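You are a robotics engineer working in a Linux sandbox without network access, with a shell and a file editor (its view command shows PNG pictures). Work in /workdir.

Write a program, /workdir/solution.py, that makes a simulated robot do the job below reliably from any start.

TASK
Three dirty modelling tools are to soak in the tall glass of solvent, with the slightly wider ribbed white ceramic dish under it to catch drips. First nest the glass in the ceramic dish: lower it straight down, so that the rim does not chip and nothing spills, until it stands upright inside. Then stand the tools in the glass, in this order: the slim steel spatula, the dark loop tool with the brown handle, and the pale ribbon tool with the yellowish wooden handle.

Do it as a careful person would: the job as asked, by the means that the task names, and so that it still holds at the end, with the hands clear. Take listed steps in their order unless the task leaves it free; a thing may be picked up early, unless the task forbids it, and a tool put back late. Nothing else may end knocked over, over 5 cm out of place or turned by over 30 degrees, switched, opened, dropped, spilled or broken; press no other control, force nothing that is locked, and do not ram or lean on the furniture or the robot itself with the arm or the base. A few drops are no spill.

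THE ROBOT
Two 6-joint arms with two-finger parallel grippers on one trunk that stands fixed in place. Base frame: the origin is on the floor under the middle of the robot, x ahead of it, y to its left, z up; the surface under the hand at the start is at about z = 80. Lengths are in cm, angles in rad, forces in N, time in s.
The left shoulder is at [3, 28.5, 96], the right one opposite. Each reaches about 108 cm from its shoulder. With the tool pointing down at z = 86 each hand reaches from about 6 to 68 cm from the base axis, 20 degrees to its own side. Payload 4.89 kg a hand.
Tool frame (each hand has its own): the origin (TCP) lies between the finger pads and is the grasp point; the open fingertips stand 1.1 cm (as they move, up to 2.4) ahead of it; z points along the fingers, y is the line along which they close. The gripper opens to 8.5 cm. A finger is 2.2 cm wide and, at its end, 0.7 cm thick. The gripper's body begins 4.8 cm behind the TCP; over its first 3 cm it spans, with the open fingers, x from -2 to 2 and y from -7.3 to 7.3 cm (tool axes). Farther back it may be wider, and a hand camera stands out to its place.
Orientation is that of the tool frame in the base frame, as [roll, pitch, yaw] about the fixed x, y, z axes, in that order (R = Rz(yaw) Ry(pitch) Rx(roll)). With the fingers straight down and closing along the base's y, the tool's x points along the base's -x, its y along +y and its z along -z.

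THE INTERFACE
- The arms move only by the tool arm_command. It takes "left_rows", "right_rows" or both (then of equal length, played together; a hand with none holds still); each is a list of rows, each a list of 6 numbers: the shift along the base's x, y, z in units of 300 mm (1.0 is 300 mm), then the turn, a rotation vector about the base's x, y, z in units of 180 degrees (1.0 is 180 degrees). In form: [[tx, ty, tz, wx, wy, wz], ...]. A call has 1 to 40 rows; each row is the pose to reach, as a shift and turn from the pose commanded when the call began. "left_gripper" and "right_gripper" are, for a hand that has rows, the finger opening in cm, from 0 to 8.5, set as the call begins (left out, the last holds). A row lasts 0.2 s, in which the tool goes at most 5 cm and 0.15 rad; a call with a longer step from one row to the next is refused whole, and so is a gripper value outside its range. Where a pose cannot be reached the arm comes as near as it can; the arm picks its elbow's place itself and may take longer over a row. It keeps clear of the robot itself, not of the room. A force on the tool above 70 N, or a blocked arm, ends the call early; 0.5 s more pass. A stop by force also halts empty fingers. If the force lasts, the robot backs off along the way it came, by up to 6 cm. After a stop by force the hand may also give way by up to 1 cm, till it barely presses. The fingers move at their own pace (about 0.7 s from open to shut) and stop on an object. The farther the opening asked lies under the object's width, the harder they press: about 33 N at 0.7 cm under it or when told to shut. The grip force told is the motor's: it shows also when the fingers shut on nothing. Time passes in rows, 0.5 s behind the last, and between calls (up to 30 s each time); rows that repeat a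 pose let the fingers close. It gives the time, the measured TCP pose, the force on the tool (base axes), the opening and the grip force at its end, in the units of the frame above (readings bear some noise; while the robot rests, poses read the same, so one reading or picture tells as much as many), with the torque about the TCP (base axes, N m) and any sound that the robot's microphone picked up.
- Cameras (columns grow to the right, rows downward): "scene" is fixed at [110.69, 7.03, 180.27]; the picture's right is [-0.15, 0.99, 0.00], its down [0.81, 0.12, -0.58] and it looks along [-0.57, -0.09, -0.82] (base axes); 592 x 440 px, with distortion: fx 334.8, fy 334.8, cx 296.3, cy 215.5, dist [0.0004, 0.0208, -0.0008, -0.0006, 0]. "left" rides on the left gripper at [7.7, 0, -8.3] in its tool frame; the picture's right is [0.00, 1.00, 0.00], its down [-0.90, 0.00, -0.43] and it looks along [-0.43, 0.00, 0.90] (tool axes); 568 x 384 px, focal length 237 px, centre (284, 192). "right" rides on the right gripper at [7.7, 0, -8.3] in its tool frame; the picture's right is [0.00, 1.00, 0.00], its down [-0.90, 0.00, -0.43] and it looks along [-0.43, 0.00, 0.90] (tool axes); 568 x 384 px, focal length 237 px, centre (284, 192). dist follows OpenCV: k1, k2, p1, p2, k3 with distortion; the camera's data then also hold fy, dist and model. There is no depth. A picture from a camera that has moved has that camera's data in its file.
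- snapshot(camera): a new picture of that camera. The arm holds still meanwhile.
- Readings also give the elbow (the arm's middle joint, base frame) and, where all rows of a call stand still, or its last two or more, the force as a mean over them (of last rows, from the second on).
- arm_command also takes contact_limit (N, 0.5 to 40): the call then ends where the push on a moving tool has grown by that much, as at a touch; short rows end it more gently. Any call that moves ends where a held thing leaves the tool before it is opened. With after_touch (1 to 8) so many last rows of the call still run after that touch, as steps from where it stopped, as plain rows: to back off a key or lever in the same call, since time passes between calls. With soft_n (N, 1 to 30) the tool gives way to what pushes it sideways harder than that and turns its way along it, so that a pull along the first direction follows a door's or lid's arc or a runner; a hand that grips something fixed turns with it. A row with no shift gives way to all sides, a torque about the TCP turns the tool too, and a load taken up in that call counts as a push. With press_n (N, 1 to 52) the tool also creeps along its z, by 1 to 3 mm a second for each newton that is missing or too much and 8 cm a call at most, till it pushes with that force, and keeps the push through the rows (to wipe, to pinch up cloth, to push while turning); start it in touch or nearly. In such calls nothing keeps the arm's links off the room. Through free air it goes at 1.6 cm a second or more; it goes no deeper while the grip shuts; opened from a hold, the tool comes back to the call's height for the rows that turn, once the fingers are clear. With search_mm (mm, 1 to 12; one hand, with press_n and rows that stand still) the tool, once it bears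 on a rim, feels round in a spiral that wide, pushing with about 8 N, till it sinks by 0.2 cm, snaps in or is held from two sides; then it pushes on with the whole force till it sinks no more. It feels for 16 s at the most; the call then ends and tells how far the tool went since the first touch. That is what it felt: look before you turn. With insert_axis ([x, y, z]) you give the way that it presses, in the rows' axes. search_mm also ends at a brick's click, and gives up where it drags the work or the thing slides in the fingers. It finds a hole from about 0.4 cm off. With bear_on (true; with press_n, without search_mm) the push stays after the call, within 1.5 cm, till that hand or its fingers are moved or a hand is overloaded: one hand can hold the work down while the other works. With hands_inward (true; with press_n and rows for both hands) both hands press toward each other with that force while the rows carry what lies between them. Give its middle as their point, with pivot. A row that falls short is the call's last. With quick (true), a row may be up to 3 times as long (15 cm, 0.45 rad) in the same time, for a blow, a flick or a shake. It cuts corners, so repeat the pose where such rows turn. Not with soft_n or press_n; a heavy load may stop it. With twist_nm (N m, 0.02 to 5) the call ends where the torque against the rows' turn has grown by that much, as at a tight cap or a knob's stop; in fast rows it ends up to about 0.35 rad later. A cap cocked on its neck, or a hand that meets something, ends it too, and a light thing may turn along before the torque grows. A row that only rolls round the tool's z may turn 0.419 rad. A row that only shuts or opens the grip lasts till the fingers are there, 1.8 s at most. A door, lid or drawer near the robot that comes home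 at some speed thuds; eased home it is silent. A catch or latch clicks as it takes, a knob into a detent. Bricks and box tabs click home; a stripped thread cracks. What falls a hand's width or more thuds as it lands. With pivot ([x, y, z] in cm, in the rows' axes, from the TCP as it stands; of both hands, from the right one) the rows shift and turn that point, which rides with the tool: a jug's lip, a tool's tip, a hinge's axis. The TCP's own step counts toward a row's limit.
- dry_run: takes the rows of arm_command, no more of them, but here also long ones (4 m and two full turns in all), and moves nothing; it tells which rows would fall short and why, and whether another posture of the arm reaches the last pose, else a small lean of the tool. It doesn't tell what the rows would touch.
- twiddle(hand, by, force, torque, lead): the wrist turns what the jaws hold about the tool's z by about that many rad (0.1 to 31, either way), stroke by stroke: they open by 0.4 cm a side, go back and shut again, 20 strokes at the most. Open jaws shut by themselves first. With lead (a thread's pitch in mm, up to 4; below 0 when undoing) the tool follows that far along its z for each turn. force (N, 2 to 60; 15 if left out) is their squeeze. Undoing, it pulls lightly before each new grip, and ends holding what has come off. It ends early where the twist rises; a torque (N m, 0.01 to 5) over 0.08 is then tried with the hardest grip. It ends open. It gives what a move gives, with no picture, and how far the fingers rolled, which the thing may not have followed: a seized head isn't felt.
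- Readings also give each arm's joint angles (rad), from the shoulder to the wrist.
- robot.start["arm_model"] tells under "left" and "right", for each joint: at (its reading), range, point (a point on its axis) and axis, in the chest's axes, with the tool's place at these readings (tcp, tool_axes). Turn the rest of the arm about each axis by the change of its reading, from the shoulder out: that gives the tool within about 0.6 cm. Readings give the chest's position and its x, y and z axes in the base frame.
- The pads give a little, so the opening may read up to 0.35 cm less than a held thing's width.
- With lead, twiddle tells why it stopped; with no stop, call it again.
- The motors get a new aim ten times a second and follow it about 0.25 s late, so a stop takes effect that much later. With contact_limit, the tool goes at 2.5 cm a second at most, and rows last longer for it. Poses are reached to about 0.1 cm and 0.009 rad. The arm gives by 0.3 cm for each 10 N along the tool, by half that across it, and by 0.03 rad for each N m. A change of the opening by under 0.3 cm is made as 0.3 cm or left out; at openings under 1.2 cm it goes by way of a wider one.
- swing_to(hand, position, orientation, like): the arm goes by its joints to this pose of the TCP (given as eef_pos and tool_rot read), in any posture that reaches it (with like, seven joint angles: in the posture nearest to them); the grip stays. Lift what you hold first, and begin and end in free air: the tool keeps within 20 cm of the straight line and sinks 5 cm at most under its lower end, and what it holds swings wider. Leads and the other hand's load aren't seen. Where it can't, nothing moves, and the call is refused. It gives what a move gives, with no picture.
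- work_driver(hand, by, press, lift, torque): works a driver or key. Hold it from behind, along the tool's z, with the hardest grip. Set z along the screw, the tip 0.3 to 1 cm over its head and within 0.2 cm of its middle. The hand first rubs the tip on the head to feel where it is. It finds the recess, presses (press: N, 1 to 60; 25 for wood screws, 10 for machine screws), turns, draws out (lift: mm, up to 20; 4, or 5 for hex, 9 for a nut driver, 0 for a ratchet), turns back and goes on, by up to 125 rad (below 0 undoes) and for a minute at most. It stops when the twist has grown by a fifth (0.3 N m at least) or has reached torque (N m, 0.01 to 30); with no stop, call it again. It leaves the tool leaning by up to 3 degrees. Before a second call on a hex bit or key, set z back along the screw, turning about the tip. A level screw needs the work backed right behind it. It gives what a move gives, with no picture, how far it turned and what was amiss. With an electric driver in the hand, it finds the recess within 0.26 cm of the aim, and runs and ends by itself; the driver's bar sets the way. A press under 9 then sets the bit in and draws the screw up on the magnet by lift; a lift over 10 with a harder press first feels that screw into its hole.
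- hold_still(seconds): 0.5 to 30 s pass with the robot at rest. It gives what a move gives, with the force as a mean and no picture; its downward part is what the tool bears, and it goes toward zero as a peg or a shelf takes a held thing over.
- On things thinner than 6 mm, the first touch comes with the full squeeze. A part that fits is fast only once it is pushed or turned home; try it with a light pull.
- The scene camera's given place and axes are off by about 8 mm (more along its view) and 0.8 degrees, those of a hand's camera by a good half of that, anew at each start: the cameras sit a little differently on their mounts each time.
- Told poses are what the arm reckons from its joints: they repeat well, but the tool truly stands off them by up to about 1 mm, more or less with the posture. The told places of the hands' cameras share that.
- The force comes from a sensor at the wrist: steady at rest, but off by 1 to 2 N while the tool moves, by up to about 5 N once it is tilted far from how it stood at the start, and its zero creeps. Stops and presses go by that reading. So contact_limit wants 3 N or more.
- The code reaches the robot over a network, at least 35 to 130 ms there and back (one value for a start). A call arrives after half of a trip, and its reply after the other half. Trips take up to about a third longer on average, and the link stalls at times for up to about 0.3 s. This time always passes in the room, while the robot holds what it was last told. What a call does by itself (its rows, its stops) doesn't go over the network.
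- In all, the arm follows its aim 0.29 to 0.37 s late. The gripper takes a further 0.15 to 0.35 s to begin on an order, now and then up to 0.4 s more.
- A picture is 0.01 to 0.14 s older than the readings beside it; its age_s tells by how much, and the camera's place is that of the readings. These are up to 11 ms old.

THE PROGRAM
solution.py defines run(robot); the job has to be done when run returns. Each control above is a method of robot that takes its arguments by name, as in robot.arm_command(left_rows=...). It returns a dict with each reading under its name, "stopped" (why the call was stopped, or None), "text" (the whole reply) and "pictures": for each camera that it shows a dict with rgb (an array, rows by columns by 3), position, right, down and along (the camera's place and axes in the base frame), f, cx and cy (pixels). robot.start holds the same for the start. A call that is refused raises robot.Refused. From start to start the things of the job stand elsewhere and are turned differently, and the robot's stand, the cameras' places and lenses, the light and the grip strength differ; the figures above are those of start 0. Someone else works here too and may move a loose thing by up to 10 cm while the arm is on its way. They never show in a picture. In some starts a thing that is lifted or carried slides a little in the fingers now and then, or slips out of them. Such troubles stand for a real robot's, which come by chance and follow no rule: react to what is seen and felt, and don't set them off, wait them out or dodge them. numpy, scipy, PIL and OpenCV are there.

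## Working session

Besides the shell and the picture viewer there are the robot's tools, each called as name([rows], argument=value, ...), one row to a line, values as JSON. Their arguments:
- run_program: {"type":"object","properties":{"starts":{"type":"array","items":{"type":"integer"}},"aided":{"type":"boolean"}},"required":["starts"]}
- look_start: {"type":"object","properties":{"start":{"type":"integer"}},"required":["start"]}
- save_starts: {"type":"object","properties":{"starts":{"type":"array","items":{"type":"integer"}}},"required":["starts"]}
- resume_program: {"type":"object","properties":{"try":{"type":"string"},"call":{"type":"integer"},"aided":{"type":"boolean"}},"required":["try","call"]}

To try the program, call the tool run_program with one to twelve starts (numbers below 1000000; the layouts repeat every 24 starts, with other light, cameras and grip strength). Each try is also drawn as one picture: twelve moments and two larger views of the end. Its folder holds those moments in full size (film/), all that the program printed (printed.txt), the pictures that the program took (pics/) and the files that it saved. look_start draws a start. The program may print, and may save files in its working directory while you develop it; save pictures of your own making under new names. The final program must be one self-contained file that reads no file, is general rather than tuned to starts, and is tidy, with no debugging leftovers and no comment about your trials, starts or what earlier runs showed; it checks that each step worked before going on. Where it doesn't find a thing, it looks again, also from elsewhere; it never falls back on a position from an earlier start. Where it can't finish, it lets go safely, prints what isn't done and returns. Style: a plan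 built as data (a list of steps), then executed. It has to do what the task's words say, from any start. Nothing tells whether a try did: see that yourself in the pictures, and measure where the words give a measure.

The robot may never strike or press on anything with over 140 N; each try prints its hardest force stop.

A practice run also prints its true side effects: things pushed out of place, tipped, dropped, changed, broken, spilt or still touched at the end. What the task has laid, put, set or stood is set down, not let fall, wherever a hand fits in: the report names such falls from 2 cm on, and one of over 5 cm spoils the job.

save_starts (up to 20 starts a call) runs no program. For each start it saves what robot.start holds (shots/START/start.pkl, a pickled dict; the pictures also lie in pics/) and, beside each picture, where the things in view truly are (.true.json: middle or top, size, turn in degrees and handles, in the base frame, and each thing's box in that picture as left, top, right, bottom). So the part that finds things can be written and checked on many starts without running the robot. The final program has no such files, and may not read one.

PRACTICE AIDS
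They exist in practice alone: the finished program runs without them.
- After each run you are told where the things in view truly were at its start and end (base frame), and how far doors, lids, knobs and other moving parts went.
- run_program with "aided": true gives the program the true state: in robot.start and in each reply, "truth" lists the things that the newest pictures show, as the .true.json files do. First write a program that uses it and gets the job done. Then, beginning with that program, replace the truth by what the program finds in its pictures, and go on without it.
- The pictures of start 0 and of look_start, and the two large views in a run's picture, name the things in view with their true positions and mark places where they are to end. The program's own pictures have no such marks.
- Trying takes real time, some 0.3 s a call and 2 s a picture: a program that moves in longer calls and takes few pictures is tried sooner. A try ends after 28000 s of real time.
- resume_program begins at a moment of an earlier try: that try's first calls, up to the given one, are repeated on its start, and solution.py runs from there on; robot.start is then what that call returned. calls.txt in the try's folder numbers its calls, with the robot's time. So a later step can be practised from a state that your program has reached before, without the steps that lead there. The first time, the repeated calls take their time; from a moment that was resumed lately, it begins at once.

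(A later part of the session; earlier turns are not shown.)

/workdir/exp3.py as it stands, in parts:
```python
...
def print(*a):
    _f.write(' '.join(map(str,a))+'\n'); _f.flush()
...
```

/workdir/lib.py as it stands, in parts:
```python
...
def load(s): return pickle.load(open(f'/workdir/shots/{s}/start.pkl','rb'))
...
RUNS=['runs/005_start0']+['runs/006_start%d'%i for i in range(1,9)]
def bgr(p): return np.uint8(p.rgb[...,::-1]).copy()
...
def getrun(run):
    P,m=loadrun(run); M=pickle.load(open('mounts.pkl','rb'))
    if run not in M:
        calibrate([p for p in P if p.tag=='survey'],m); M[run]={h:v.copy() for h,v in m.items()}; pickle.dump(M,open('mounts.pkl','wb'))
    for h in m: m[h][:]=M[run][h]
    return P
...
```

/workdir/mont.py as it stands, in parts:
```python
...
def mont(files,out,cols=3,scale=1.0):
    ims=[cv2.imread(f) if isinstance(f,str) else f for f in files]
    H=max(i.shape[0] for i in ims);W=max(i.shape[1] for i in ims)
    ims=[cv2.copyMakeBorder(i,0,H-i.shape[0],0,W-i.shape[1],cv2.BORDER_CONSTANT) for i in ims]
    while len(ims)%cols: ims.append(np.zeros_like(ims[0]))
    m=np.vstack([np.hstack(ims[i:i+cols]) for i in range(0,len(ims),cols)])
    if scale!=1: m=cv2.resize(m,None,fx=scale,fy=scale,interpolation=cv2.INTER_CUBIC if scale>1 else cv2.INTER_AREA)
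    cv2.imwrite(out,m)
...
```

View /workdir/v/a.png

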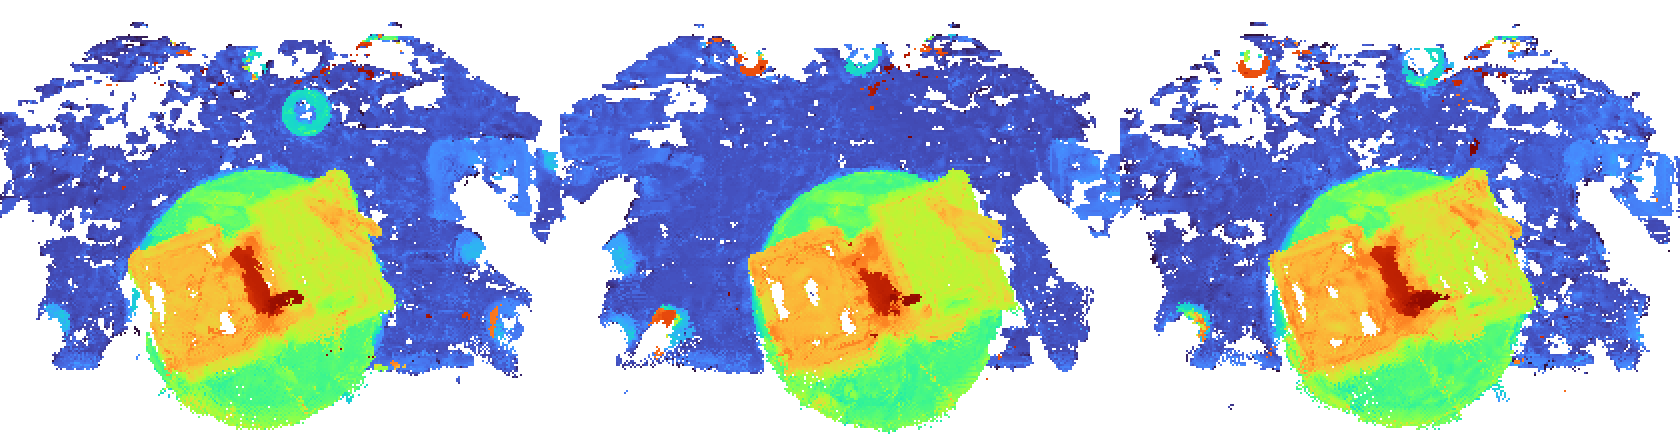

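```bash
cd /workdir; ls; ls runs; cat src/a_head.py src/b_arm.py
```

```text
dev.py
exp1.py
exp2.py
exp3.py
exp4.py
kin.py
lib.py
mont.py
mounts.pkl
pics
prof.py
runs
shots
solution.py
src
start0
t1.py
t2.py
t3.py
t4.py
t5.py
tab.py
v
003_start4
004_start0
005_start0
006_start1
006_start2
006_start3
006_start4
006_start5
006_start6
006_start7
006_start8
007_start7
008_start8
009_start3
"""Nest the tall glass in the ribbed dish, then stand three modelling tools in the glass.

Lengths are in cm, angles in rad, all in the robot's base frame unless said otherwise.
"""
import itertools
from dataclasses import dataclass, replace

import cv2
import numpy as np
from scipy import ndimage, optimize
from scipy.spatial.transform import Rotation, Slerp

HANDS = ("left", "right")
UP = np.array([0.0, 0.0, 1.0])
TABLE_Z = 80.0


class Failed(Exception):
    """An attempt did not work out; the message says how."""


# ---------------------------------------------------------------- geometry

def unit(v):
    v = np.asarray(v, float)
    return v / np.linalg.norm(v, axis=-1, keepdims=True)


def turn(rotvec):
    return Rotation.from_rotvec(rotvec).as_matrix()


def rotvec(R):
    return Rotation.from_matrix(R).as_rotvec()


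def heading(azimuth):
    return np.array([np.cos(azimuth), np.sin(azimuth), 0.0])


def leaning(azimuth, lean=0.0):
    """Hand orientation with the camera toward azimuth and the fingers leaning that way too."""
    z = heading(azimuth) * np.sin(lean) - UP * np.cos(lean)
    x = heading(azimuth) * np.cos(lean) + UP * np.sin(lean)
    return np.column_stack([x, np.cross(z, x), z])


def other(hand):
    return HANDS[1 - HANDS.index(hand)]


# ---------------------------------------------------------------- the robot's body

TIP_Z = 2.4          # how far the nearly shut fingertips stand ahead of the TCP
PAD_HALF = 1.1       # half a finger's width
FULL_OPEN = 8.5


def chain(a, b, radius, count):
    """Balls (x, y, z, radius) in a row from a to b."""
    return np.column_stack([np.linspace(a, b, count), np.full(count, radius)])


def fingertip_z(opening):
    return TIP_Z - 1.3 * (opening / FULL_OPEN) ** 2.6


def finger_balls(opening):
    """The two fingers' last links as balls in the tool frame."""
    tip = fingertip_z(opening)
    return np.vstack([chain([x, side * (opening / 2 + 0.6), tip - 0.6],
                            [x, side * (opening / 2 + 0.6), tip - 3.6], 0.65, 4)
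                      for side in (-1, 1) for x in (-0.5, 0.5)])


def gripper_balls(opening):
    """Knuckles, body, camera and cable box as balls in the tool frame."""
    tip = fingertip_z(opening)
    parts = [chain([0, 0, -7], [0, 0, -9], 2.6, 2), chain([0, 0, -12], [0, 0, -21], 4.0, 5),
             chain([4.5, 0, -12], [8.1, 0, -9.9], 1.9, 3),
             chain([-4.2, -0.7, -9.6], [-4.2, 0.7, -9.6], 1.5, 2),
             chain([-4.2, -0.7, -11.2], [-4.2, 0.7, -11.2], 1.5, 2)]
    for side in (-1, 1):
        root = [0, side * (opening / 2 + 1.0), tip - 4.9]
        knee = [0, side * (opening / 2 + 2.4), tip - 5.0]
        elbow = [0, side * (5.5 + 0.11 * opening), -6.6 - 0.25 * opening]
        parts += [chain(knee, elbow, 1.3, 4), chain(root, [0, side * 1.5, -7.5], 1.6, 3),
                  chain(elbow, [0, side * 3.0, -8.8], 1.5, 2)]
    return np.vstack(parts)


class Arm:
    """Kinematics of one arm, kept to the elbow-up posture and away from singular ones."""

    JOINTS = [0, 1, 3, 4, 5, 6]

    def __init__(self, start, hand):
        model = start["arm_model"][hand]
        chest, axes = np.array(start["chest position"]), np.array(start["chest axes"])
        self.rest = np.array(model["at"])[self.JOINTS]
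        self.points = np.array(model["point"])[self.JOINTS] @ axes + chest
        self.axes = unit(np.array(model["axis"])[self.JOINTS] @ axes)
        self.tcp = np.array(model["tcp"]) @ axes + chest
        self.tool = Rotation.from_matrix((np.array(model["tool_axes"]) @ axes).T).as_matrix()
        self.low, self.high = (np.array(model["range"])[self.JOINTS] + [0.06, -0.06]).T
        self.low[[2, 4]], self.high[4] = (0.3, 0.35), np.pi - 0.35
        self.cross = [np.cross(np.eye(3), axis) for axis in self.axes]
        _, shoulder, elbow, wrist1, wrist2, flange = self.points
        inward = unit(wrist2 - wrist1)
        wrist3 = flange - 10.0 * self.tool[:, 2]
        self.links = {
            1: chain(shoulder + inward, elbow + 14.0 * inward, 7.0, 7),
            2: np.vstack([chain(elbow, wrist1, 5.0, 8), chain(elbow, elbow + 13.0 * inward, 6.5, 3)]),
            3: chain(wrist1 - 1.5 * inward, wrist2, 5.2, 4),
            4: np.vstack([chain(wrist2 - 0.15 * (wrist3 - wrist2), wrist3, 5.2, 3),
                          chain(wrist3 - 1.5 * self.tool[:, 2], flange - 4.0 * self.tool[:, 2], 4.8, 3)])}

    def frames(self, q):
        """Each link's turn and shift from its rest place, for joint angles q (n by 6)."""
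        R, t, frames = np.eye(3)[None], np.zeros((1, 3)), []
        for angle, K, point in zip((np.atleast_2d(q) - self.rest).T, self.cross, self.points):
            joint = np.eye(3) + np.sin(angle)[:, None, None] * K + (1 - np.cos(angle))[:, None, None] * (K @ K)
            t = t + (R @ (point - joint @ point)[..., None])[..., 0]
            R = R @ joint
            frames.append((R, t))
        return frames

    def poses(self, q):
        R, t = self.frames(q)[-1]
        return R @ self.tcp + t, R @ self.tool

    def balls(self, q, on_hand):
        """Centres (n by m by 3) and radii of the links' balls, then of those that ride on the hand."""
        frames = self.frames(q)
        riding = np.column_stack([on_hand[:, :3] @ self.tool.T + self.tcp, on_hand[:, 3]])
        parts = [*self.links.items(), (5, riding)]
        centres = [b[:, :3] @ frames[i][0].transpose(0, 2, 1) + frames[i][1][:, None] for i, b in parts]
        return np.concatenate(centres, axis=1), np.concatenate([b[:, 3] for _, b in parts])

    def solve(self, p, R, seed=None):
        """Joint angles for a batch of hand poses, and which of them are within reach."""
        p, R = np.atleast_2d(p), np.reshape(R, (-1, 3, 3))
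        q = np.tile(self.rest if seed is None else seed, (len(p), 1))
        for _ in range(40):
            frames = self.frames(q)
            at = frames[-1][0] @ self.tcp + frames[-1][1]
            error = np.hstack([p - at, 30 * rotvec(R @ (frames[-1][0] @ self.tool).transpose(0, 2, 1))])
            miss = np.linalg.norm(error, axis=1)
            if miss.max() < 0.01:
                break
            J = np.stack([np.hstack([np.cross(F @ axis, at - F @ point - t), 30 * F @ axis])
                          for (F, t), axis, point in zip(frames, self.axes, self.points)], axis=2)
            step = np.linalg.solve(J.transpose(0, 2, 1) @ J + np.eye(6), J.transpose(0, 2, 1) @ error[..., None])[..., 0]
            q += step * (0.35 / np.maximum(0.35, np.abs(step).max(axis=1, keepdims=True)))
            q[:, :5] = np.clip(q[:, :5], self.low[:5], self.high[:5])
        q[:, 5] = (q[:, 5] + np.pi) % (2 * np.pi) - np.pi
        return q, (miss < 0.05) & (q[:, 5] > self.low[5]) & (q[:, 5] < self.high[5])


def straight(a, b, spacing=0.5):
    """Hand poses along the straight way from pose a to pose b."""
    w = rotvec(b[1] @ a[1].T)
    count = 2 + int(max(np.linalg.norm(b[0] - a[0]), 30 * np.linalg.norm(w)) / spacing)
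    share = np.linspace(0, 1, count)[:, None]
    return a[0] + share * (b[0] - a[0]), turn(share * w) @ a[1]


def joint_line(corners, spacing=0.02):
    return np.vstack([np.linspace(a, b, 2 + int(np.abs(b - a).max() / spacing))
                      for a, b in zip(corners, corners[1:])])


class Body:
    """Moves the real arms and keeps their newest readings."""

    def __init__(self, robot):
        self.robot = robot
        self.now = robot.start
        self.arms = {hand: Arm(robot.start, hand) for hand in HANDS}

    def pose(self, hand):
        return (np.array(self.now[f"{hand}_eef_pos"]),
                Rotation.from_euler("xyz", self.now[f"{hand}_tool_rot"]).as_matrix())

    def joints(self, hand):
        return np.array(self.now[f"{hand}_joint angles"])[Arm.JOINTS]

    def opening(self, hand):
        return self.now[f"{hand}_grip_width"]

    def command(self, hand, rows, **options):
        try:
            self.now = self.robot.arm_command(**{f"{hand}_rows": np.asarray(rows).tolist()}, **options)
        except self.robot.Refused as refusal:
            raise Failed(f"the {hand} arm refused a move: {refusal}") from None
        return self.now["stopped"]

    def follow(self, hand, path, step=4.0, ease=True, **options):
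        """Play dense hand poses at up to step cm a row; tell why the arm stopped early, if it did."""
        p, R = path
        turns = np.linalg.norm(rotvec(R[1:] @ R[:-1].transpose(0, 2, 1)), axis=1)
        cost = np.r_[0, np.cumsum(np.maximum(np.linalg.norm(np.diff(p, axis=0), axis=1), 33 * turns) + 1e-9)]
        rows = max(1, int(np.ceil(cost[-1] / step)))
        paces = np.ones(rows)
        if ease:
            paces = np.r_[0.3, 0.7, paces[2:], 0.7, 0.3]
        marks = np.cumsum(paces) / paces.sum() * cost[-1]
        spots = np.column_stack([np.interp(marks, cost, p[:, k]) for k in range(3)])
        attitudes = Slerp(cost, Rotation.from_matrix(R))(np.minimum(marks, cost[-1])).as_matrix()
        while len(spots):
            p0, R0 = self.pose(hand)
            turned = rotvec(attitudes[:40] @ R0.T)
            count = max(1, int(np.sum(np.cumsum(np.linalg.norm(turned, axis=1) > 2.8) == 0)))
            stopped = self.command(hand, np.hstack([(spots[:count] - p0) / 30, turned[:count] / np.pi]), **options)
            if stopped:
                return stopped
            spots, attitudes = spots[count:], attitudes[count:]
        return None

    def move(self, hand, p, R=None, step=4.0, **options):
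        here = self.pose(hand)
        return self.follow(hand, straight(here, (np.asarray(p, float), here[1] if R is None else R)), step, **options)

    def feel(self, hand, p, R=None, step=0.2, force=3.5):
        """Creep toward a pose; tell whether something was touched on the way."""
        return self.move(hand, p, R, step, ease=False, contact_limit=force) is not None

    def grip(self, hand, opening):
        self.command(hand, np.zeros((7, 6)), **{f"{hand}_gripper": float(opening)})
        return self.opening(hand)
```

```bash
cd /workdir; cat src/c_cam.py src/d_ring.py src/e_map.py
```

```text
# ---------------------------------------------------------------- the hand cameras

CAMERA_AT = np.array([7.7, 0.0, -8.3])       # in the tool frame
CAMERA_AXES = unit([[0, 1, 0], [-0.9026, 0, -0.4305], [-0.4305, 0, 0.9026]]).T


class Picture:
    """A hand camera's picture. Its mount (turn, then shift) is shared and refined by calibrate."""

    def __init__(self, hand, data, mount, robot_balls):
        self.hand, self.mount = hand, mount
        self.rgb = np.asarray(data["rgb"])[..., :3].astype(np.float32)
        self.told_axes = np.column_stack([data["right"], data["down"], data["along"]])
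        self.told_position = np.array(data["position"], float)
        self.f, self.centre = data["f"], np.array([data["cx"], data["cy"]]) - 0.5
        self.grey = self.rgb @ np.float32([0.3, 0.5, 0.2])
        self.robot_balls = robot_balls
        self.free = self.clear_of(robot_balls, 0.3)

    @property
    def axes(self):
        return self.told_axes @ turn(self.mount[:3])

    @property
    def position(self):
        return self.told_position + self.told_axes @ self.mount[3:]

    def rays(self, pixels):
        local = (np.asarray(pixels, float) - self.centre) / self.f
        return unit(np.concatenate([local, np.ones_like(local[..., :1])], axis=-1)) @ self.axes.T

    def project(self, points):
        local = (points - self.position) @ self.axes
        return self.centre + self.f * local[..., :2] / np.maximum(local[..., 2:], 1e-3)

    def on_level(self, pixels, z):
        """Where the pixels' rays meet the height z."""
        rays = self.rays(pixels)
        reach = (z - self.position[2]) / np.minimum(rays[..., 2], -1e-3)
        return self.position + rays * reach[..., None]

    def clear_of(self, balls, margin):
        """A mask of the pixels that show none of these balls."""
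        height, width = self.grey.shape
        rays = self.rays(np.stack(np.meshgrid(np.arange(0.5, width, 2), np.arange(0.5, height, 2)), axis=-1))
        offsets, radii = balls[:, :3] - self.position, balls[:, 3] + margin
        gaps = np.linalg.norm(offsets, axis=1)
        ahead = offsets @ self.axes[:, 2] > radii
        hit = rays.astype(np.float32) @ offsets[ahead].T.astype(np.float32) > np.sqrt(gaps[ahead] ** 2 - radii[ahead] ** 2)
        return cv2.resize((~hit.any(axis=-1)).astype(np.uint8), (width, height), interpolation=cv2.INTER_NEAREST)

    def sample(self, image, points):
        """The image's values at these places in the room, and where the picture does show them."""
        pixels = self.project(points).reshape(-1, 2)
        padded = np.resize(pixels, (len(pixels) // 1024 + 1, 1024, 2)).astype(np.float32)
        values = cv2.remap(image, padded, None, cv2.INTER_LINEAR, borderMode=cv2.BORDER_REPLICATE)
        seen = cv2.remap(self.free, padded, None, cv2.INTER_NEAREST)
        shape = points.shape[:-1]
        return (values.reshape(-1, *image.shape[2:])[:len(pixels)].reshape(shape + image.shape[2:]),
                seen.ravel()[:len(pixels)].reshape(shape) > 0)


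def crossing(a, pixels_a, b, pixels_b):
    """Where the rays of two pictures pass each other, and by how many pixels they miss."""
    u, v, base = a.rays(pixels_a), b.rays(pixels_b), b.position - a.position
    normal = np.cross(u, v)
    square = np.sum(normal ** 2, axis=1) + 1e-9
    s, t = (np.sum(np.cross(base, ray) * normal, axis=1) / square for ray in (v, u))
    points = (a.position + s[:, None] * u + b.position + t[:, None] * v) / 2
    return points, a.f * (normal @ base) / np.sqrt(square) / np.maximum((s + t) / 2, 1.0)


def calibrate(pictures, mounts):
    """Refine both cameras' mounts so that rays to the same marks meet, and the table is flat."""
    sift = cv2.SIFT_create(1500, contrastThreshold=0.012, enable_precise_upscale=True)
    marks = [sift.detectAndCompute(np.uint8(255 * (p.grey / 255) ** 0.7), cv2.erode(p.free, np.ones((9, 9))))
             for p in pictures]
    pairs = []
    for (a, (keys_a, traits_a)), (b, (keys_b, traits_b)) in itertools.combinations(zip(pictures, marks), 2):
        if not 6 < np.linalg.norm(a.position - b.position) < 50 or min(len(keys_a), len(keys_b)) < 20:
            continue
        matches = [m for m, n in cv2.BFMatcher().knnMatch(traits_a, traits_b, k=2) if m.distance < 0.75 * n.distance]
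        if len(matches) < 15:
            continue
        in_a = np.array([keys_a[m.queryIdx].pt for m in matches])
        in_b = np.array([keys_b[m.trainIdx].pt for m in matches])
        points, miss = crossing(a, in_a, b, in_b)
        good = (np.abs(miss) < 9) & (points[:, 2] > TABLE_Z - 4) & (points[:, 2] < TABLE_Z + 32)
        pairs.append((a, in_a[good], b, in_b[good]))
    if sum(len(pair[1]) for pair in pairs) < 200:
        raise Failed("the survey pictures share too few marks to calibrate the cameras")

    def errors(x, on_table):
        for hand, values in zip(HANDS, x.reshape(2, 6)):
            mounts[hand][:] = values * np.repeat([0.01, 0.5], 3)
        points, miss = (np.concatenate(part) for part in zip(*(crossing(*pair) for pair in pairs)))
        return np.r_[miss, 1.5 * (points[on_table, 2] - TABLE_Z), 0.5 * x], points

    x, on_table = np.zeros(12), []
    for tolerance in (2.0, 0.6, 0.4):
        x = optimize.least_squares(lambda v: errors(v, on_table)[0], x, loss="cauchy", f_scale=tolerance,
                                   diff_step=None, max_nfev=15).x
        on_table = np.abs(errors(x, on_table)[1][:, 2] - TABLE_Z) < 0.7


# ---------------------------------------------------------------- finding the glass and the dish

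@dataclass(frozen=True)
class Vessel:
    """A round vessel, known by its rim: a dark (-1) or bright (+1) line in one colour channel."""
    name: str
    height: float
    radius: float
    rim_radius: float
    rim_flank: float
    channel: int
    polarity: int
    floor: float


GLASS = Vessel("glass", 14.9, 3.2, 3.03, 0.32, 0, -1, 1.3)
DISH = Vessel("dish", 4.6, 4.5, 4.28, 0.45, 2, 1, 0.8)
GLASS_BORE = 2.85
RIM_SEEN = 0.5
SPOKES = np.array([heading(a) for a in np.linspace(0, 2 * np.pi, 48, endpoint=False)])


def rim_strength(inside, on, outside):
    return np.tanh(np.clip(on - np.maximum(inside, outside), -0.05, None) / 0.2)


def rim_image(picture, vessel):
    return vessel.polarity * np.log(picture.rgb[..., vessel.channel] + 15)


def rim_score(picture, vessel, centres, spokes=SPOKES):
    """How well the picture shows a rim round each centre (0 to 1), and how much of it is in view."""
    radii = vessel.rim_radius + vessel.rim_flank * np.array([-1, 0, 1])
    values, seen = picture.sample(rim_image(picture, vessel),
                                  np.asarray(centres)[..., None, None, :] + radii[:, None, None] * spokes)
    seen = seen.all(axis=-2)
    strength = rim_strength(*np.moveaxis(values, -2, 0)) * seen
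    return strength.sum(axis=-1) / np.maximum(seen.sum(axis=-1), len(spokes) / 3), seen.mean(axis=-1)


def level_grid(low, high, cell, z=0.0):
    x, y = np.meshgrid(np.arange(low[0], high[0], cell), np.arange(low[1], high[1], cell), indexing="ij")
    return np.stack([x, y, np.full_like(x, z)], axis=-1)


def rim_map(picture, vessel, grid, cell):
    """rim_score for a whole level grid at once."""
    values, seen = picture.sample(rim_image(picture, vessel), grid)
    values[~seen] = np.nan
    total, count = np.zeros((2, *values.shape), np.float32)
    for spoke in SPOKES[::2]:
        strength = rim_strength(*(
            cv2.warpAffine(values, np.float32([[1, 0, -r * spoke[1] / cell], [0, 1, -r * spoke[0] / cell]]),
                           values.shape[::-1], borderValue=np.nan)
            for r in vessel.rim_radius + vessel.rim_flank * np.array([-1, 0, 1])))
        total += np.nan_to_num(strength)
        count += np.isfinite(strength)
    return total / np.maximum(count, 20)


def climb(score, start, steps, rounds=4):
    """Coarse-to-fine search for the best of a score that takes a batch of vectors."""
    best = np.array(start, float)
    offsets = np.array(list(itertools.product(*[(0, -1, 1, -2, 2) if s else (0,) for s in steps]))) * steps
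    for _ in range(rounds):
        best = best + offsets[np.argmax(score(best + offsets))]
        offsets = offsets / 2
    return best


def fit_rim(pictures, vessel, near, free_height=False):
    """The rim's centre that suits these pictures best, and its score."""
    def score(centres):
        marks = np.array([rim_score(p, vessel, centres) for p in pictures])
        return (marks[:, 0] * marks[:, 1]).sum(axis=0) / np.maximum(marks[:, 1].sum(axis=0), 0.5)

    centre = climb(score, near, (0.15, 0.15, 0.25 * free_height))
    return centre, float(score(centre))


def find_rim(pictures, vessel, z, near=(38.0, -8.0), reach=(26.0, 52.0)):
    """The centre of the vessel's rim at height z, by the newest of the pictures that shows it."""
    cell, margin = 0.15, np.add(reach, vessel.radius + 1)
    grid = level_grid(near[:2] - margin, near[:2] + margin, cell, z)
    maps = np.array([rim_map(p, vessel, grid, cell) for p in pictures])
    ranked = np.sort([cv2.dilate(m, np.ones((3, 3))) for m in maps], axis=0)
    votes = cv2.GaussianBlur(ranked[-3:].mean(axis=0), (0, 0), 1.0)
    peak = np.unravel_index(np.argmax(votes), votes.shape)
    showing = [p for p, m in zip(pictures, maps) if cv2.dilate(m, np.ones((5, 5)))[peak] > 0.7 * RIM_SEEN]
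    if not showing:
        return None
    centre, score = fit_rim(showing, vessel, grid[peak])
    return centre if score > RIM_SEEN else None


# ---------------------------------------------------------------- the shape of the bench

SWEEP = np.arange(TABLE_Z - 1.5, TABLE_Z + 34, 0.5)


def sweep(picture, partners):
    """Surface points for every other pixel (NaN where unsure), from the height at which pictures agree."""
    def texture(p):
        image = np.log(cv2.GaussianBlur(p.grey, (0, 0), 0.9) + 10)
        return np.where(p.free > 0, image, np.nan).astype(np.float32)

    def mean(image):
        return cv2.sepFilter2D(image, -1, window, window)

    def lens(p):
        return np.array([[p.f, 0, p.centre[0]], [0, p.f, p.centre[1]], [0, 0, 1]]) @ p.axes.T

    window = np.float32([1, 2, 3, 3, 3, 2, 1]) / 15
    own = texture(picture)[::2, ::2]
    own_mean = mean(own)
    own_spread = mean(own * own) - own_mean ** 2
    to_rays = np.linalg.inv(lens(picture)) @ np.diag([2, 2, 1])
    agreement = np.empty((len(partners), len(SWEEP), *own.shape), np.float32)
    for row, partner in zip(agreement, partners):
        image = texture(partner)
        for level, z in enumerate(SWEEP):
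            plane = np.eye(3) + np.outer(picture.position - partner.position, UP) / (z - picture.position[2])
            warped = cv2.warpPerspective(image, lens(partner) @ plane @ to_rays, own.shape[::-1],
                                         flags=cv2.INTER_LINEAR | cv2.WARP_INVERSE_MAP, borderValue=np.nan)
            centre = mean(warped)
            spread = mean(warped * warped) - centre ** 2
            row[level] = (mean(warped * own) - centre * own_mean) / np.sqrt((spread + 5e-5) * (own_spread + 5e-5))
    score = np.sort(np.nan_to_num(agreement), axis=0)[-2:].mean(axis=0)
    best = np.clip(score.argmax(axis=0), 1, len(SWEEP) - 2)
    below, peak, above = (np.take_along_axis(score, best[None] + k, 0)[0] for k in (-1, 0, 1))
    z = SWEEP[best] + 0.25 * np.clip((above - below) / np.maximum(2 * peak - above - below, 1e-4), -1, 1)
    rival = np.where(np.abs(SWEEP[:, None, None] - z) > 2.5, score, -1).max(axis=0)
    pixels = 2.0 * np.stack(np.meshgrid(np.arange(own.shape[1]), np.arange(own.shape[0])), axis=-1)
    points = picture.on_level(pixels, z)
    points[(peak < 0.6) | (1 - peak > 0.7 * (1 - rival)) | (picture.rays(pixels)[..., 2] > -0.45)] = np.nan
    return points


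def surface_points(pictures):
    """The points on which the sweeps of several pictures agree."""
    def partners(p):
        rest = [o for o in pictures if np.linalg.norm(o.position - p.position) > 4]
        return sorted(rest, key=lambda o: np.linalg.norm(o.position - p.position))[:4]

    sweeps = [sweep(p, partners(p)) for p in pictures]
    cloud = []
    for picture, points in zip(pictures, sweeps):
        points = points[np.isfinite(points[..., 2])]
        votes = np.zeros(len(points))
        for witness, theirs in zip(pictures, sweeps):
            column, row = np.round(np.clip(witness.project(points) / 2, -1, 999)).astype(int).T
            inside = (column >= 0) & (row >= 0) & (column < theirs.shape[1]) & (row < theirs.shape[0])
            behind = np.full(len(points), np.nan)
            behind[inside] = points[inside, 2] - theirs[row[inside], column[inside], 2]
            votes += (np.abs(behind) < 0.7) - 0.5 * (behind > 2.5)
        cloud.append(points[votes >= 2])
    return np.vstack(cloud)
```

```bash
cd /workdir; cat lib.py mont.py exp3.py
```

```text
import glob,pickle
for _f in sorted(glob.glob('/workdir/src/*.py')): exec(compile(open(_f).read(),_f,'exec'))
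np.set_printoptions(precision=2,suppress=True,linewidth=170)
def load(s): return pickle.load(open(f'/workdir/shots/{s}/start.pkl','rb'))
class FakeRobot:
    class Refused(Exception): pass
    def __init__(s,st): s.start=st
def robot_balls(arms,now):
    out=[]
    for h in HANDS:
        w=now[h+'_grip_width']
        c,r=arms[h].balls(np.array(now[h+'_joint angles'])[Arm.JOINTS],np.vstack([finger_balls(w),gripper_balls(w)])); out.append(np.column_stack([c[0],r]))
    return np.vstack(out)
def loadrun(path):
    L=pickle.load(open(path+'/log.pkl','rb')); st=load(0); arms={h:Arm(st,h) for h in HANDS}; mounts={h:np.zeros(6) for h in HANDS}
    P=[]
    for e in L:
        if e['cam']=='scene': continue
        p=Picture(e['cam'],e['pic'],mounts[e['cam']],robot_balls(arms,e['now'])); p.tag=e['tag']; p.truth={t['name']:t for t in e.get('truth') or []}; p.now=e['now']; P.append(p)
    return P,mounts
RUNS=['runs/005_start0']+['runs/006_start%d'%i for i in range(1,9)]
def bgr(p): return np.uint8(p.rgb[...,::-1]).copy()
from mont import mont
def getrun(run):
    P,m=loadrun(run); M=pickle.load(open('mounts.pkl','rb'))
    if run not in M:
        calibrate([p for p in P if p.tag=='survey'],m); M[run]={h:v.copy() for h,v in m.items()}; pickle.dump(M,open('mounts.pkl','wb'))
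    for h in m: m[h][:]=M[run][h]
    return P
def truth0(run):
    s=int(run.split('start')[1])%24; d={}
    import json
    for c in ('left','right','scene'):
        for t in json.load(open(f'shots/{s}/pics/000_{c}.true.json'))['things']: d[t['name']]=t
    return d
def topview(cloud,k=4,lo=(10,-70),hi=(120,70)):
    n=((hi[0]-lo[0])*2,(hi[1]-lo[1])*2); H=np.full(n,np.nan); ij=np.int32((cloud[:,:2]-lo)*2); ok=(ij>=0).all(1)&(ij<n).all(1)
    o=np.argsort(cloud[ok,2]); H[tuple(ij[ok][o].T)]=cloud[ok,2][o]
    return colour(H,k)
def colour(H,k):
    v=np.uint8(np.interp(np.nan_to_num(H),[79,81,85,88,112],[0,40,80,190,255])); im=cv2.applyColorMap(v,cv2.COLORMAP_TURBO); im[np.isnan(H)]=255
    return cv2.resize(im,None,fx=k/2,fy=k/2,interpolation=cv2.INTER_NEAREST)
import sys,cv2,numpy as np
def mont(files,out,cols=3,scale=1.0):
    ims=[cv2.imread(f) if isinstance(f,str) else f for f in files]
    H=max(i.shape[0] for i in ims);W=max(i.shape[1] for i in ims)
    ims=[cv2.copyMakeBorder(i,0,H-i.shape[0],0,W-i.shape[1],cv2.BORDER_CONSTANT) for i in ims]
    while len(ims)%cols: ims.append(np.zeros_like(ims[0]))
    m=np.vstack([np.hstack(ims[i:i+cols]) for i in range(0,len(ims),cols)])
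    if scale!=1: m=cv2.resize(m,None,fx=scale,fy=scale,interpolation=cv2.INTER_CUBIC if scale>1 else cv2.INTER_AREA)
    cv2.imwrite(out,m)
if __name__=='__main__': mont(sys.argv[4:],sys.argv[1],int(sys.argv[2]),float(sys.argv[3]))
import pickle
np.set_printoptions(precision=2,suppress=True,linewidth=170)
r=np.radians
_f=open('log.txt','w')
def print(*a):
    _f.write(' '.join(map(str,a))+'\n'); _f.flush()
def aimed(z,az):
    z=unit(z); x=heading(az); x=unit(x-z*(x@z)); return np.column_stack([x,np.cross(z,x),z])
SURVEY={'right':[((33,-32,116),180,(0,0)),((36,-22,114),215,(-.15,-.1)),((40,-14,116),150,(.15,-.1)),((52,-24,121),200,(.15,.05)),((60,-16,121),225,(.1,.05)),((70,-24,121),240,(.1,.1)),((78,-16,121),250,(.25,.1)),((40,-48,122),180,(0,0))],
'left':[((33,24,116),180,(0,0)),((36,14,114),145,(-.15,.1)),((40,8,116),210,(.15,.1)),((54,22,121),170,(.15,0)),((64,18,121),140,(.1,-.05)),((76,32,121),130,(.1,-.1)),((86,32,120),100,(.3,-.1)),((85,21,120),110,(.35,-.05)),((91,36,117),80,(.35,-.2)),((40,48,122),180,(0,0))]}
def run(robot):
    B=Body(robot); log=[]; T={t['name']:t for t in robot.start['truth']}
    def snap(c,tag):
        x=robot.snapshot(camera=c); e=dict(tag=tag,cam=c,pic=x['pictures'][c],now={k:v for k,v in B.now.items() if k not in('pictures','arm_model','text','truth')},truth=x['truth'])
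        log.append(e)
        for t in x['truth']:
            o=T.get(t['name'])
            if o and not t['name'].startswith(('clay cr','clay pe','clay co')) and np.linalg.norm(np.subtract(o['centre'],t['centre']))>.25: print('  MOVED',tag,B.now['t'],t['name'],o['centre'],o.get('yaw'),'->',t['centre'],t.get('yaw'),t.get('tilt'),t.get('foot_top_z'))
            T[t['name']]=t
    def go(h,p,R,step=4):
        q,ok=B.arms[h].solve(np.array(p,float),R)
        if not ok[0]: print('unreachable',h,p,q); return
        s=B.follow(h,B.arms[h].poses(joint_line([B.joints(h),q[0]])),step)
        if s: print(s)
    try:
        for h in ('right','left'):
            if h=='right': go('left',(40,48,122),leaning(np.pi))
            for p,az,d in SURVEY[h]:
                go(h,p,aimed([*d,-1],r(az))); snap(h,'survey')
        h='right'; D=leaning(np.pi)
        g=np.array(T['tall glass']['centre']); go(h,[*g[:2],110],D); snap(h,'glass'); g=np.array(T['tall glass']['centre']); B.move(h,[*g[:2],101]); snap(h,'glass')
        g=np.array(T['tall glass']['centre']);d=np.array(T['spirit dish']['centre'])
        B.move(h,[*g[:2],101]);B.move(h,[*g[:2],92.5],step=2); print('glass',B.grip(h,5.2),B.now['t']); B.move(h,[*g[:2],98.5],step=1); snap(h,'held'); B.move(h,[*d[:2],98.5],step=2); snap(h,'held');snap('scene','held')
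        d=np.array(T['spirit dish']['centre']); B.move(h,[*d[:2],98.5],step=2)
        print(B.feel(h,[*d[:2],92],step=.3),B.pose(h)[0],B.opening(h)); B.grip(h,8.5); B.move(h,[*d[:2],108],step=2); snap(h,'nested')
        print(T['tall glass'])
        B.move(h,[*d[:2],116]);  go(h,(40,-48,122),D)
        for name,h,sgn,back,zb,psi,tilt in (('steel spatula','right',-1,3.2,85.5,90,25),('dark loop tool','left',1,1.2,86.6,-150,20),('pale ribbon tool','left',1,2.0,86.6,-60,22)):
            snap('scene',name); t=T[name]; az=r(t['yaw'])+(np.pi if sgn<0 else 0); u=heading(az); L=t['size'][0]
            R=leaning(az,r(55)); corner=np.array([-1.1,0,2.4])
            gp=np.array([*t['centre'][:2],zb])-u*(L/2-back)
            p=gp-R@corner
            if h=='left': go(h,(60,35,118),leaning(az,r(55)))
            go(h,p-u*12+UP*14+([-8,8,0] if h=='left' else [0,0,0]),R); snap(h,name+' far')
            B.move(h,p-u*6+UP*7);snap(h,name+' mid'); B.grip(h,2.8); B.move(h,p-u*1+UP*2.5,step=2); snap(h,name+' near'); B.move(h,p+UP*.8,step=1)
            print(name,'touch',B.feel(h,p-UP*.6,step=.12),B.pose(h)[0]-p,B.now['t'])
            B.move(h,B.pose(h)[0]+UP*.05); print('grip',B.grip(h,0),B.now[h+'_grip_force']); snap(h,name+' gripped')
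            B.move(h,B.pose(h)[0]+UP*3,step=1); snap(h,name+' lifted'); print(B.opening(h),T[name])
            print(B.move(h,p-u*12+UP*16+([-8,8,0] if h=='left' else [0,0,0]),step=3))
            if h=='left': go(h,(55,30,122),leaning(az,r(45)),3)
            g=np.array(T['tall glass']['centre']); rim=95.8
            R2=leaning(r(psi),-r(tilt)); w=heading(r(psi))
            slope=r(7) if 'ribbon' in name else 0
            tdir=R2@np.array([np.sin(r(35)-slope),0,np.cos(r(35)-slope)]); grip=np.array([-.78,0,2.15])
            ext=L-back
            p2=np.array([*g[:2],0])+w*(0.0 if 'loop' not in name else 1.1)-R2@grip-tdir*ext; p2[2]+=82.2
            go(h,p2+UP*17,R2,3); snap(h,name+' above'); o=other(h)
            side=1 if o=='left' else -1
            cam=g+[0,side*22,22]; z=unit(g+[0,0,12]-cam); Ro=aimed(z,np.pi if 1 else 0)
            go(o,np.array([g[0]+8,g[1]+side*22,112]),aimed([0,-side,-.8],np.pi)); snap(o,name+' watch'); print(B.opening(h),T[name])
            B.move(h,p2+UP*14)
            print('insert',B.feel(h,p2-UP*1.0,step=.4),B.pose(h)[0]-p2,B.now['t'],B.opening(h)); snap(o,name+' in'); print(T[name])
            B.grip(h,B.opening(h)+.7); B.move(h,B.pose(h)[0]+UP*10,step=1.5); snap(o,name+' out');snap(h,name+' out'); print(T[name],T['tall glass'])
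            go(o,(40,48*side,122),D); B.grip(h,8.5); B.move(h,B.pose(h)[0]+UP*8); go(h,(40,-48*side,122),D)
        snap('scene','end')
    except Failed as e:
        print('FAILED',e)
    finally:
        pickle.dump(log,open('log.pkl','wb'))
```

View /workdir/start0/pics/000_scene.png

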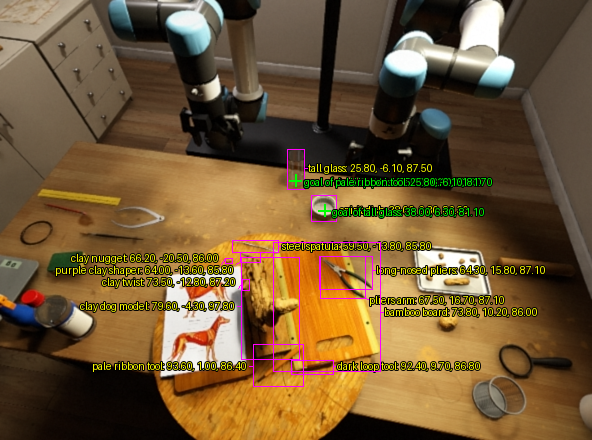

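```bash
cd /workdir; cat > t6.py <<'E'
from lib import *
P=getrun(RUNS[0])
print([p.tag for p in P])
S=[p for p in P if p.tag=='survey']
mont([bgr(p) for p in S],'v/a.png',3,0.9)
E
python t6.py; cat runs/005_start0/log.txt | head -60; python -c "
import json
for t in json.load(open('/workdir/shots/0/pics/000_scene.true.json'))['things']: print({k:v for k,v in t.items() if k!='box'})
"
```

```text
['survey', 'survey', 'survey', 'survey', 'survey', 'survey', 'survey', 'survey', 'survey', 'survey', 'survey', 'survey', 'survey', 'survey', 'survey', 'survey', 'survey', 'survey', 'glass', 'glass', 'held', 'held', 'nested', 'steel spatula far', 'steel spatula mid', 'steel spatula near', 'steel spatula gripped', 'steel spatula lifted', 'steel spatula above', 'steel spatula watch', 'steel spatula in', 'steel spatula out', 'steel spatula out', 'dark loop tool far', 'dark loop tool mid', 'dark loop tool near', 'dark loop tool gripped', 'dark loop tool lifted', 'dark loop tool above', 'dark loop tool watch', 'dark loop tool in', 'dark loop tool out', 'dark loop tool out', 'pale ribbon tool far', 'pale ribbon tool mid', 'pale ribbon tool near', 'pale ribbon tool gripped', 'pale ribbon tool lifted', 'pale ribbon tool above', 'pale ribbon tool watch', 'pale ribbon tool in', 'pale ribbon tool out', 'pale ribbon tool out']
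{'name': 'tall glass', 'centre': [25.8, -6.1, 87.5], 'size': [6.4, 6.2, 15.0], 'yaw': 126.0, 'tilt': 0, 'foot_top_z': [80.0, 95.0]}
{'name': 'spirit dish', 'centre': [38.0, 6.3, 82.3], 'size': [9.0, 8.8, 4.6], 'yaw': -149.0, 'tilt': 0, 'foot_top_z': [80.0, 84.6]}
{'name': 'steel spatula', 'centre': [59.5, -13.8, 85.8], 'size': [16.0, 0.8, 0.6], 'yaw': -95.0, 'tilt': 0, 'foot_top_z': [85.5, 86.1]}
{'name': 'dark loop tool', 'centre': [92.4, 9.7, 86.8], 'size': [11.2, 1.7, 0.8], 'yaw': -69.0, 'tilt': 5, 'foot_top_z': [86.3, 87.4]}
{'name': 'pale ribbon tool', 'centre': [93.6, 1.0, 86.4], 'size': [16.0, 1.5, 0.8], 'yaw': -43.0, 'tilt': 15, 'foot_top_z': [85.0, 87.8]}
{'name': 'long-nosed pliers', 'centre': [64.3, 15.8, 87.1], 'size': [18.6, 3.8, 1.1], 'yaw': -121.0, 'tilt': 0, 'foot_top_z': [86.5, 87.6]}
{'name': 'pliers arm', 'centre': [67.5, 16.7, 87.1], 'moves': 'turns', 'axis': [0.0, 0.0, -1.0], 'pivot': [63.8, 13.2, 86.5], 'now': 0.0, 'shut_open': [0.0, 32.0]}
{'name': 'clay nugget', 'centre': [66.2, -20.5, 86.0], 'corners': [[67.0, -20.9, 85.8], [66.3, -19.7, 85.8], [65.4, -20.4, 86.1], [66.3, -21.3, 86.1]], 'top_z': 86.6}
{'name': 'purple clay shaper', 'centre': [64.0, -13.6, 85.8], 'size': [8.5, 0.7, 0.7], 'yaw': -107.0, 'tilt': 1, 'foot_top_z': [85.4, 86.2]}
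{'name': 'bamboo board', 'centre': [73.8, 10.2, 86.0], 'size': [23.5, 35.0, 1.1], 'yaw': -69.0, 'tilt': 0, 'foot_top_z': [85.5, 86.6]}
{'name': 'clay twist', 'centre': [73.5, -12.8, 87.2], 'corners': [[75.4, -12.9, 88.1], [71.0, -12.1, 85.8], [70.9, -12.7, 86.2], [75.2, -13.6, 88.4]], 'top_z': 88.5}
{'name': 'clay dog model', 'centre': [79.6, -4.3, 97.8], 'size': [12.7, 24.1, 24.6], 'yaw': -67.0, 'tilt': 0, 'foot_top_z': [85.5, 110.1]}cat: runs/005_start0/log.txt: No such file or directory
```

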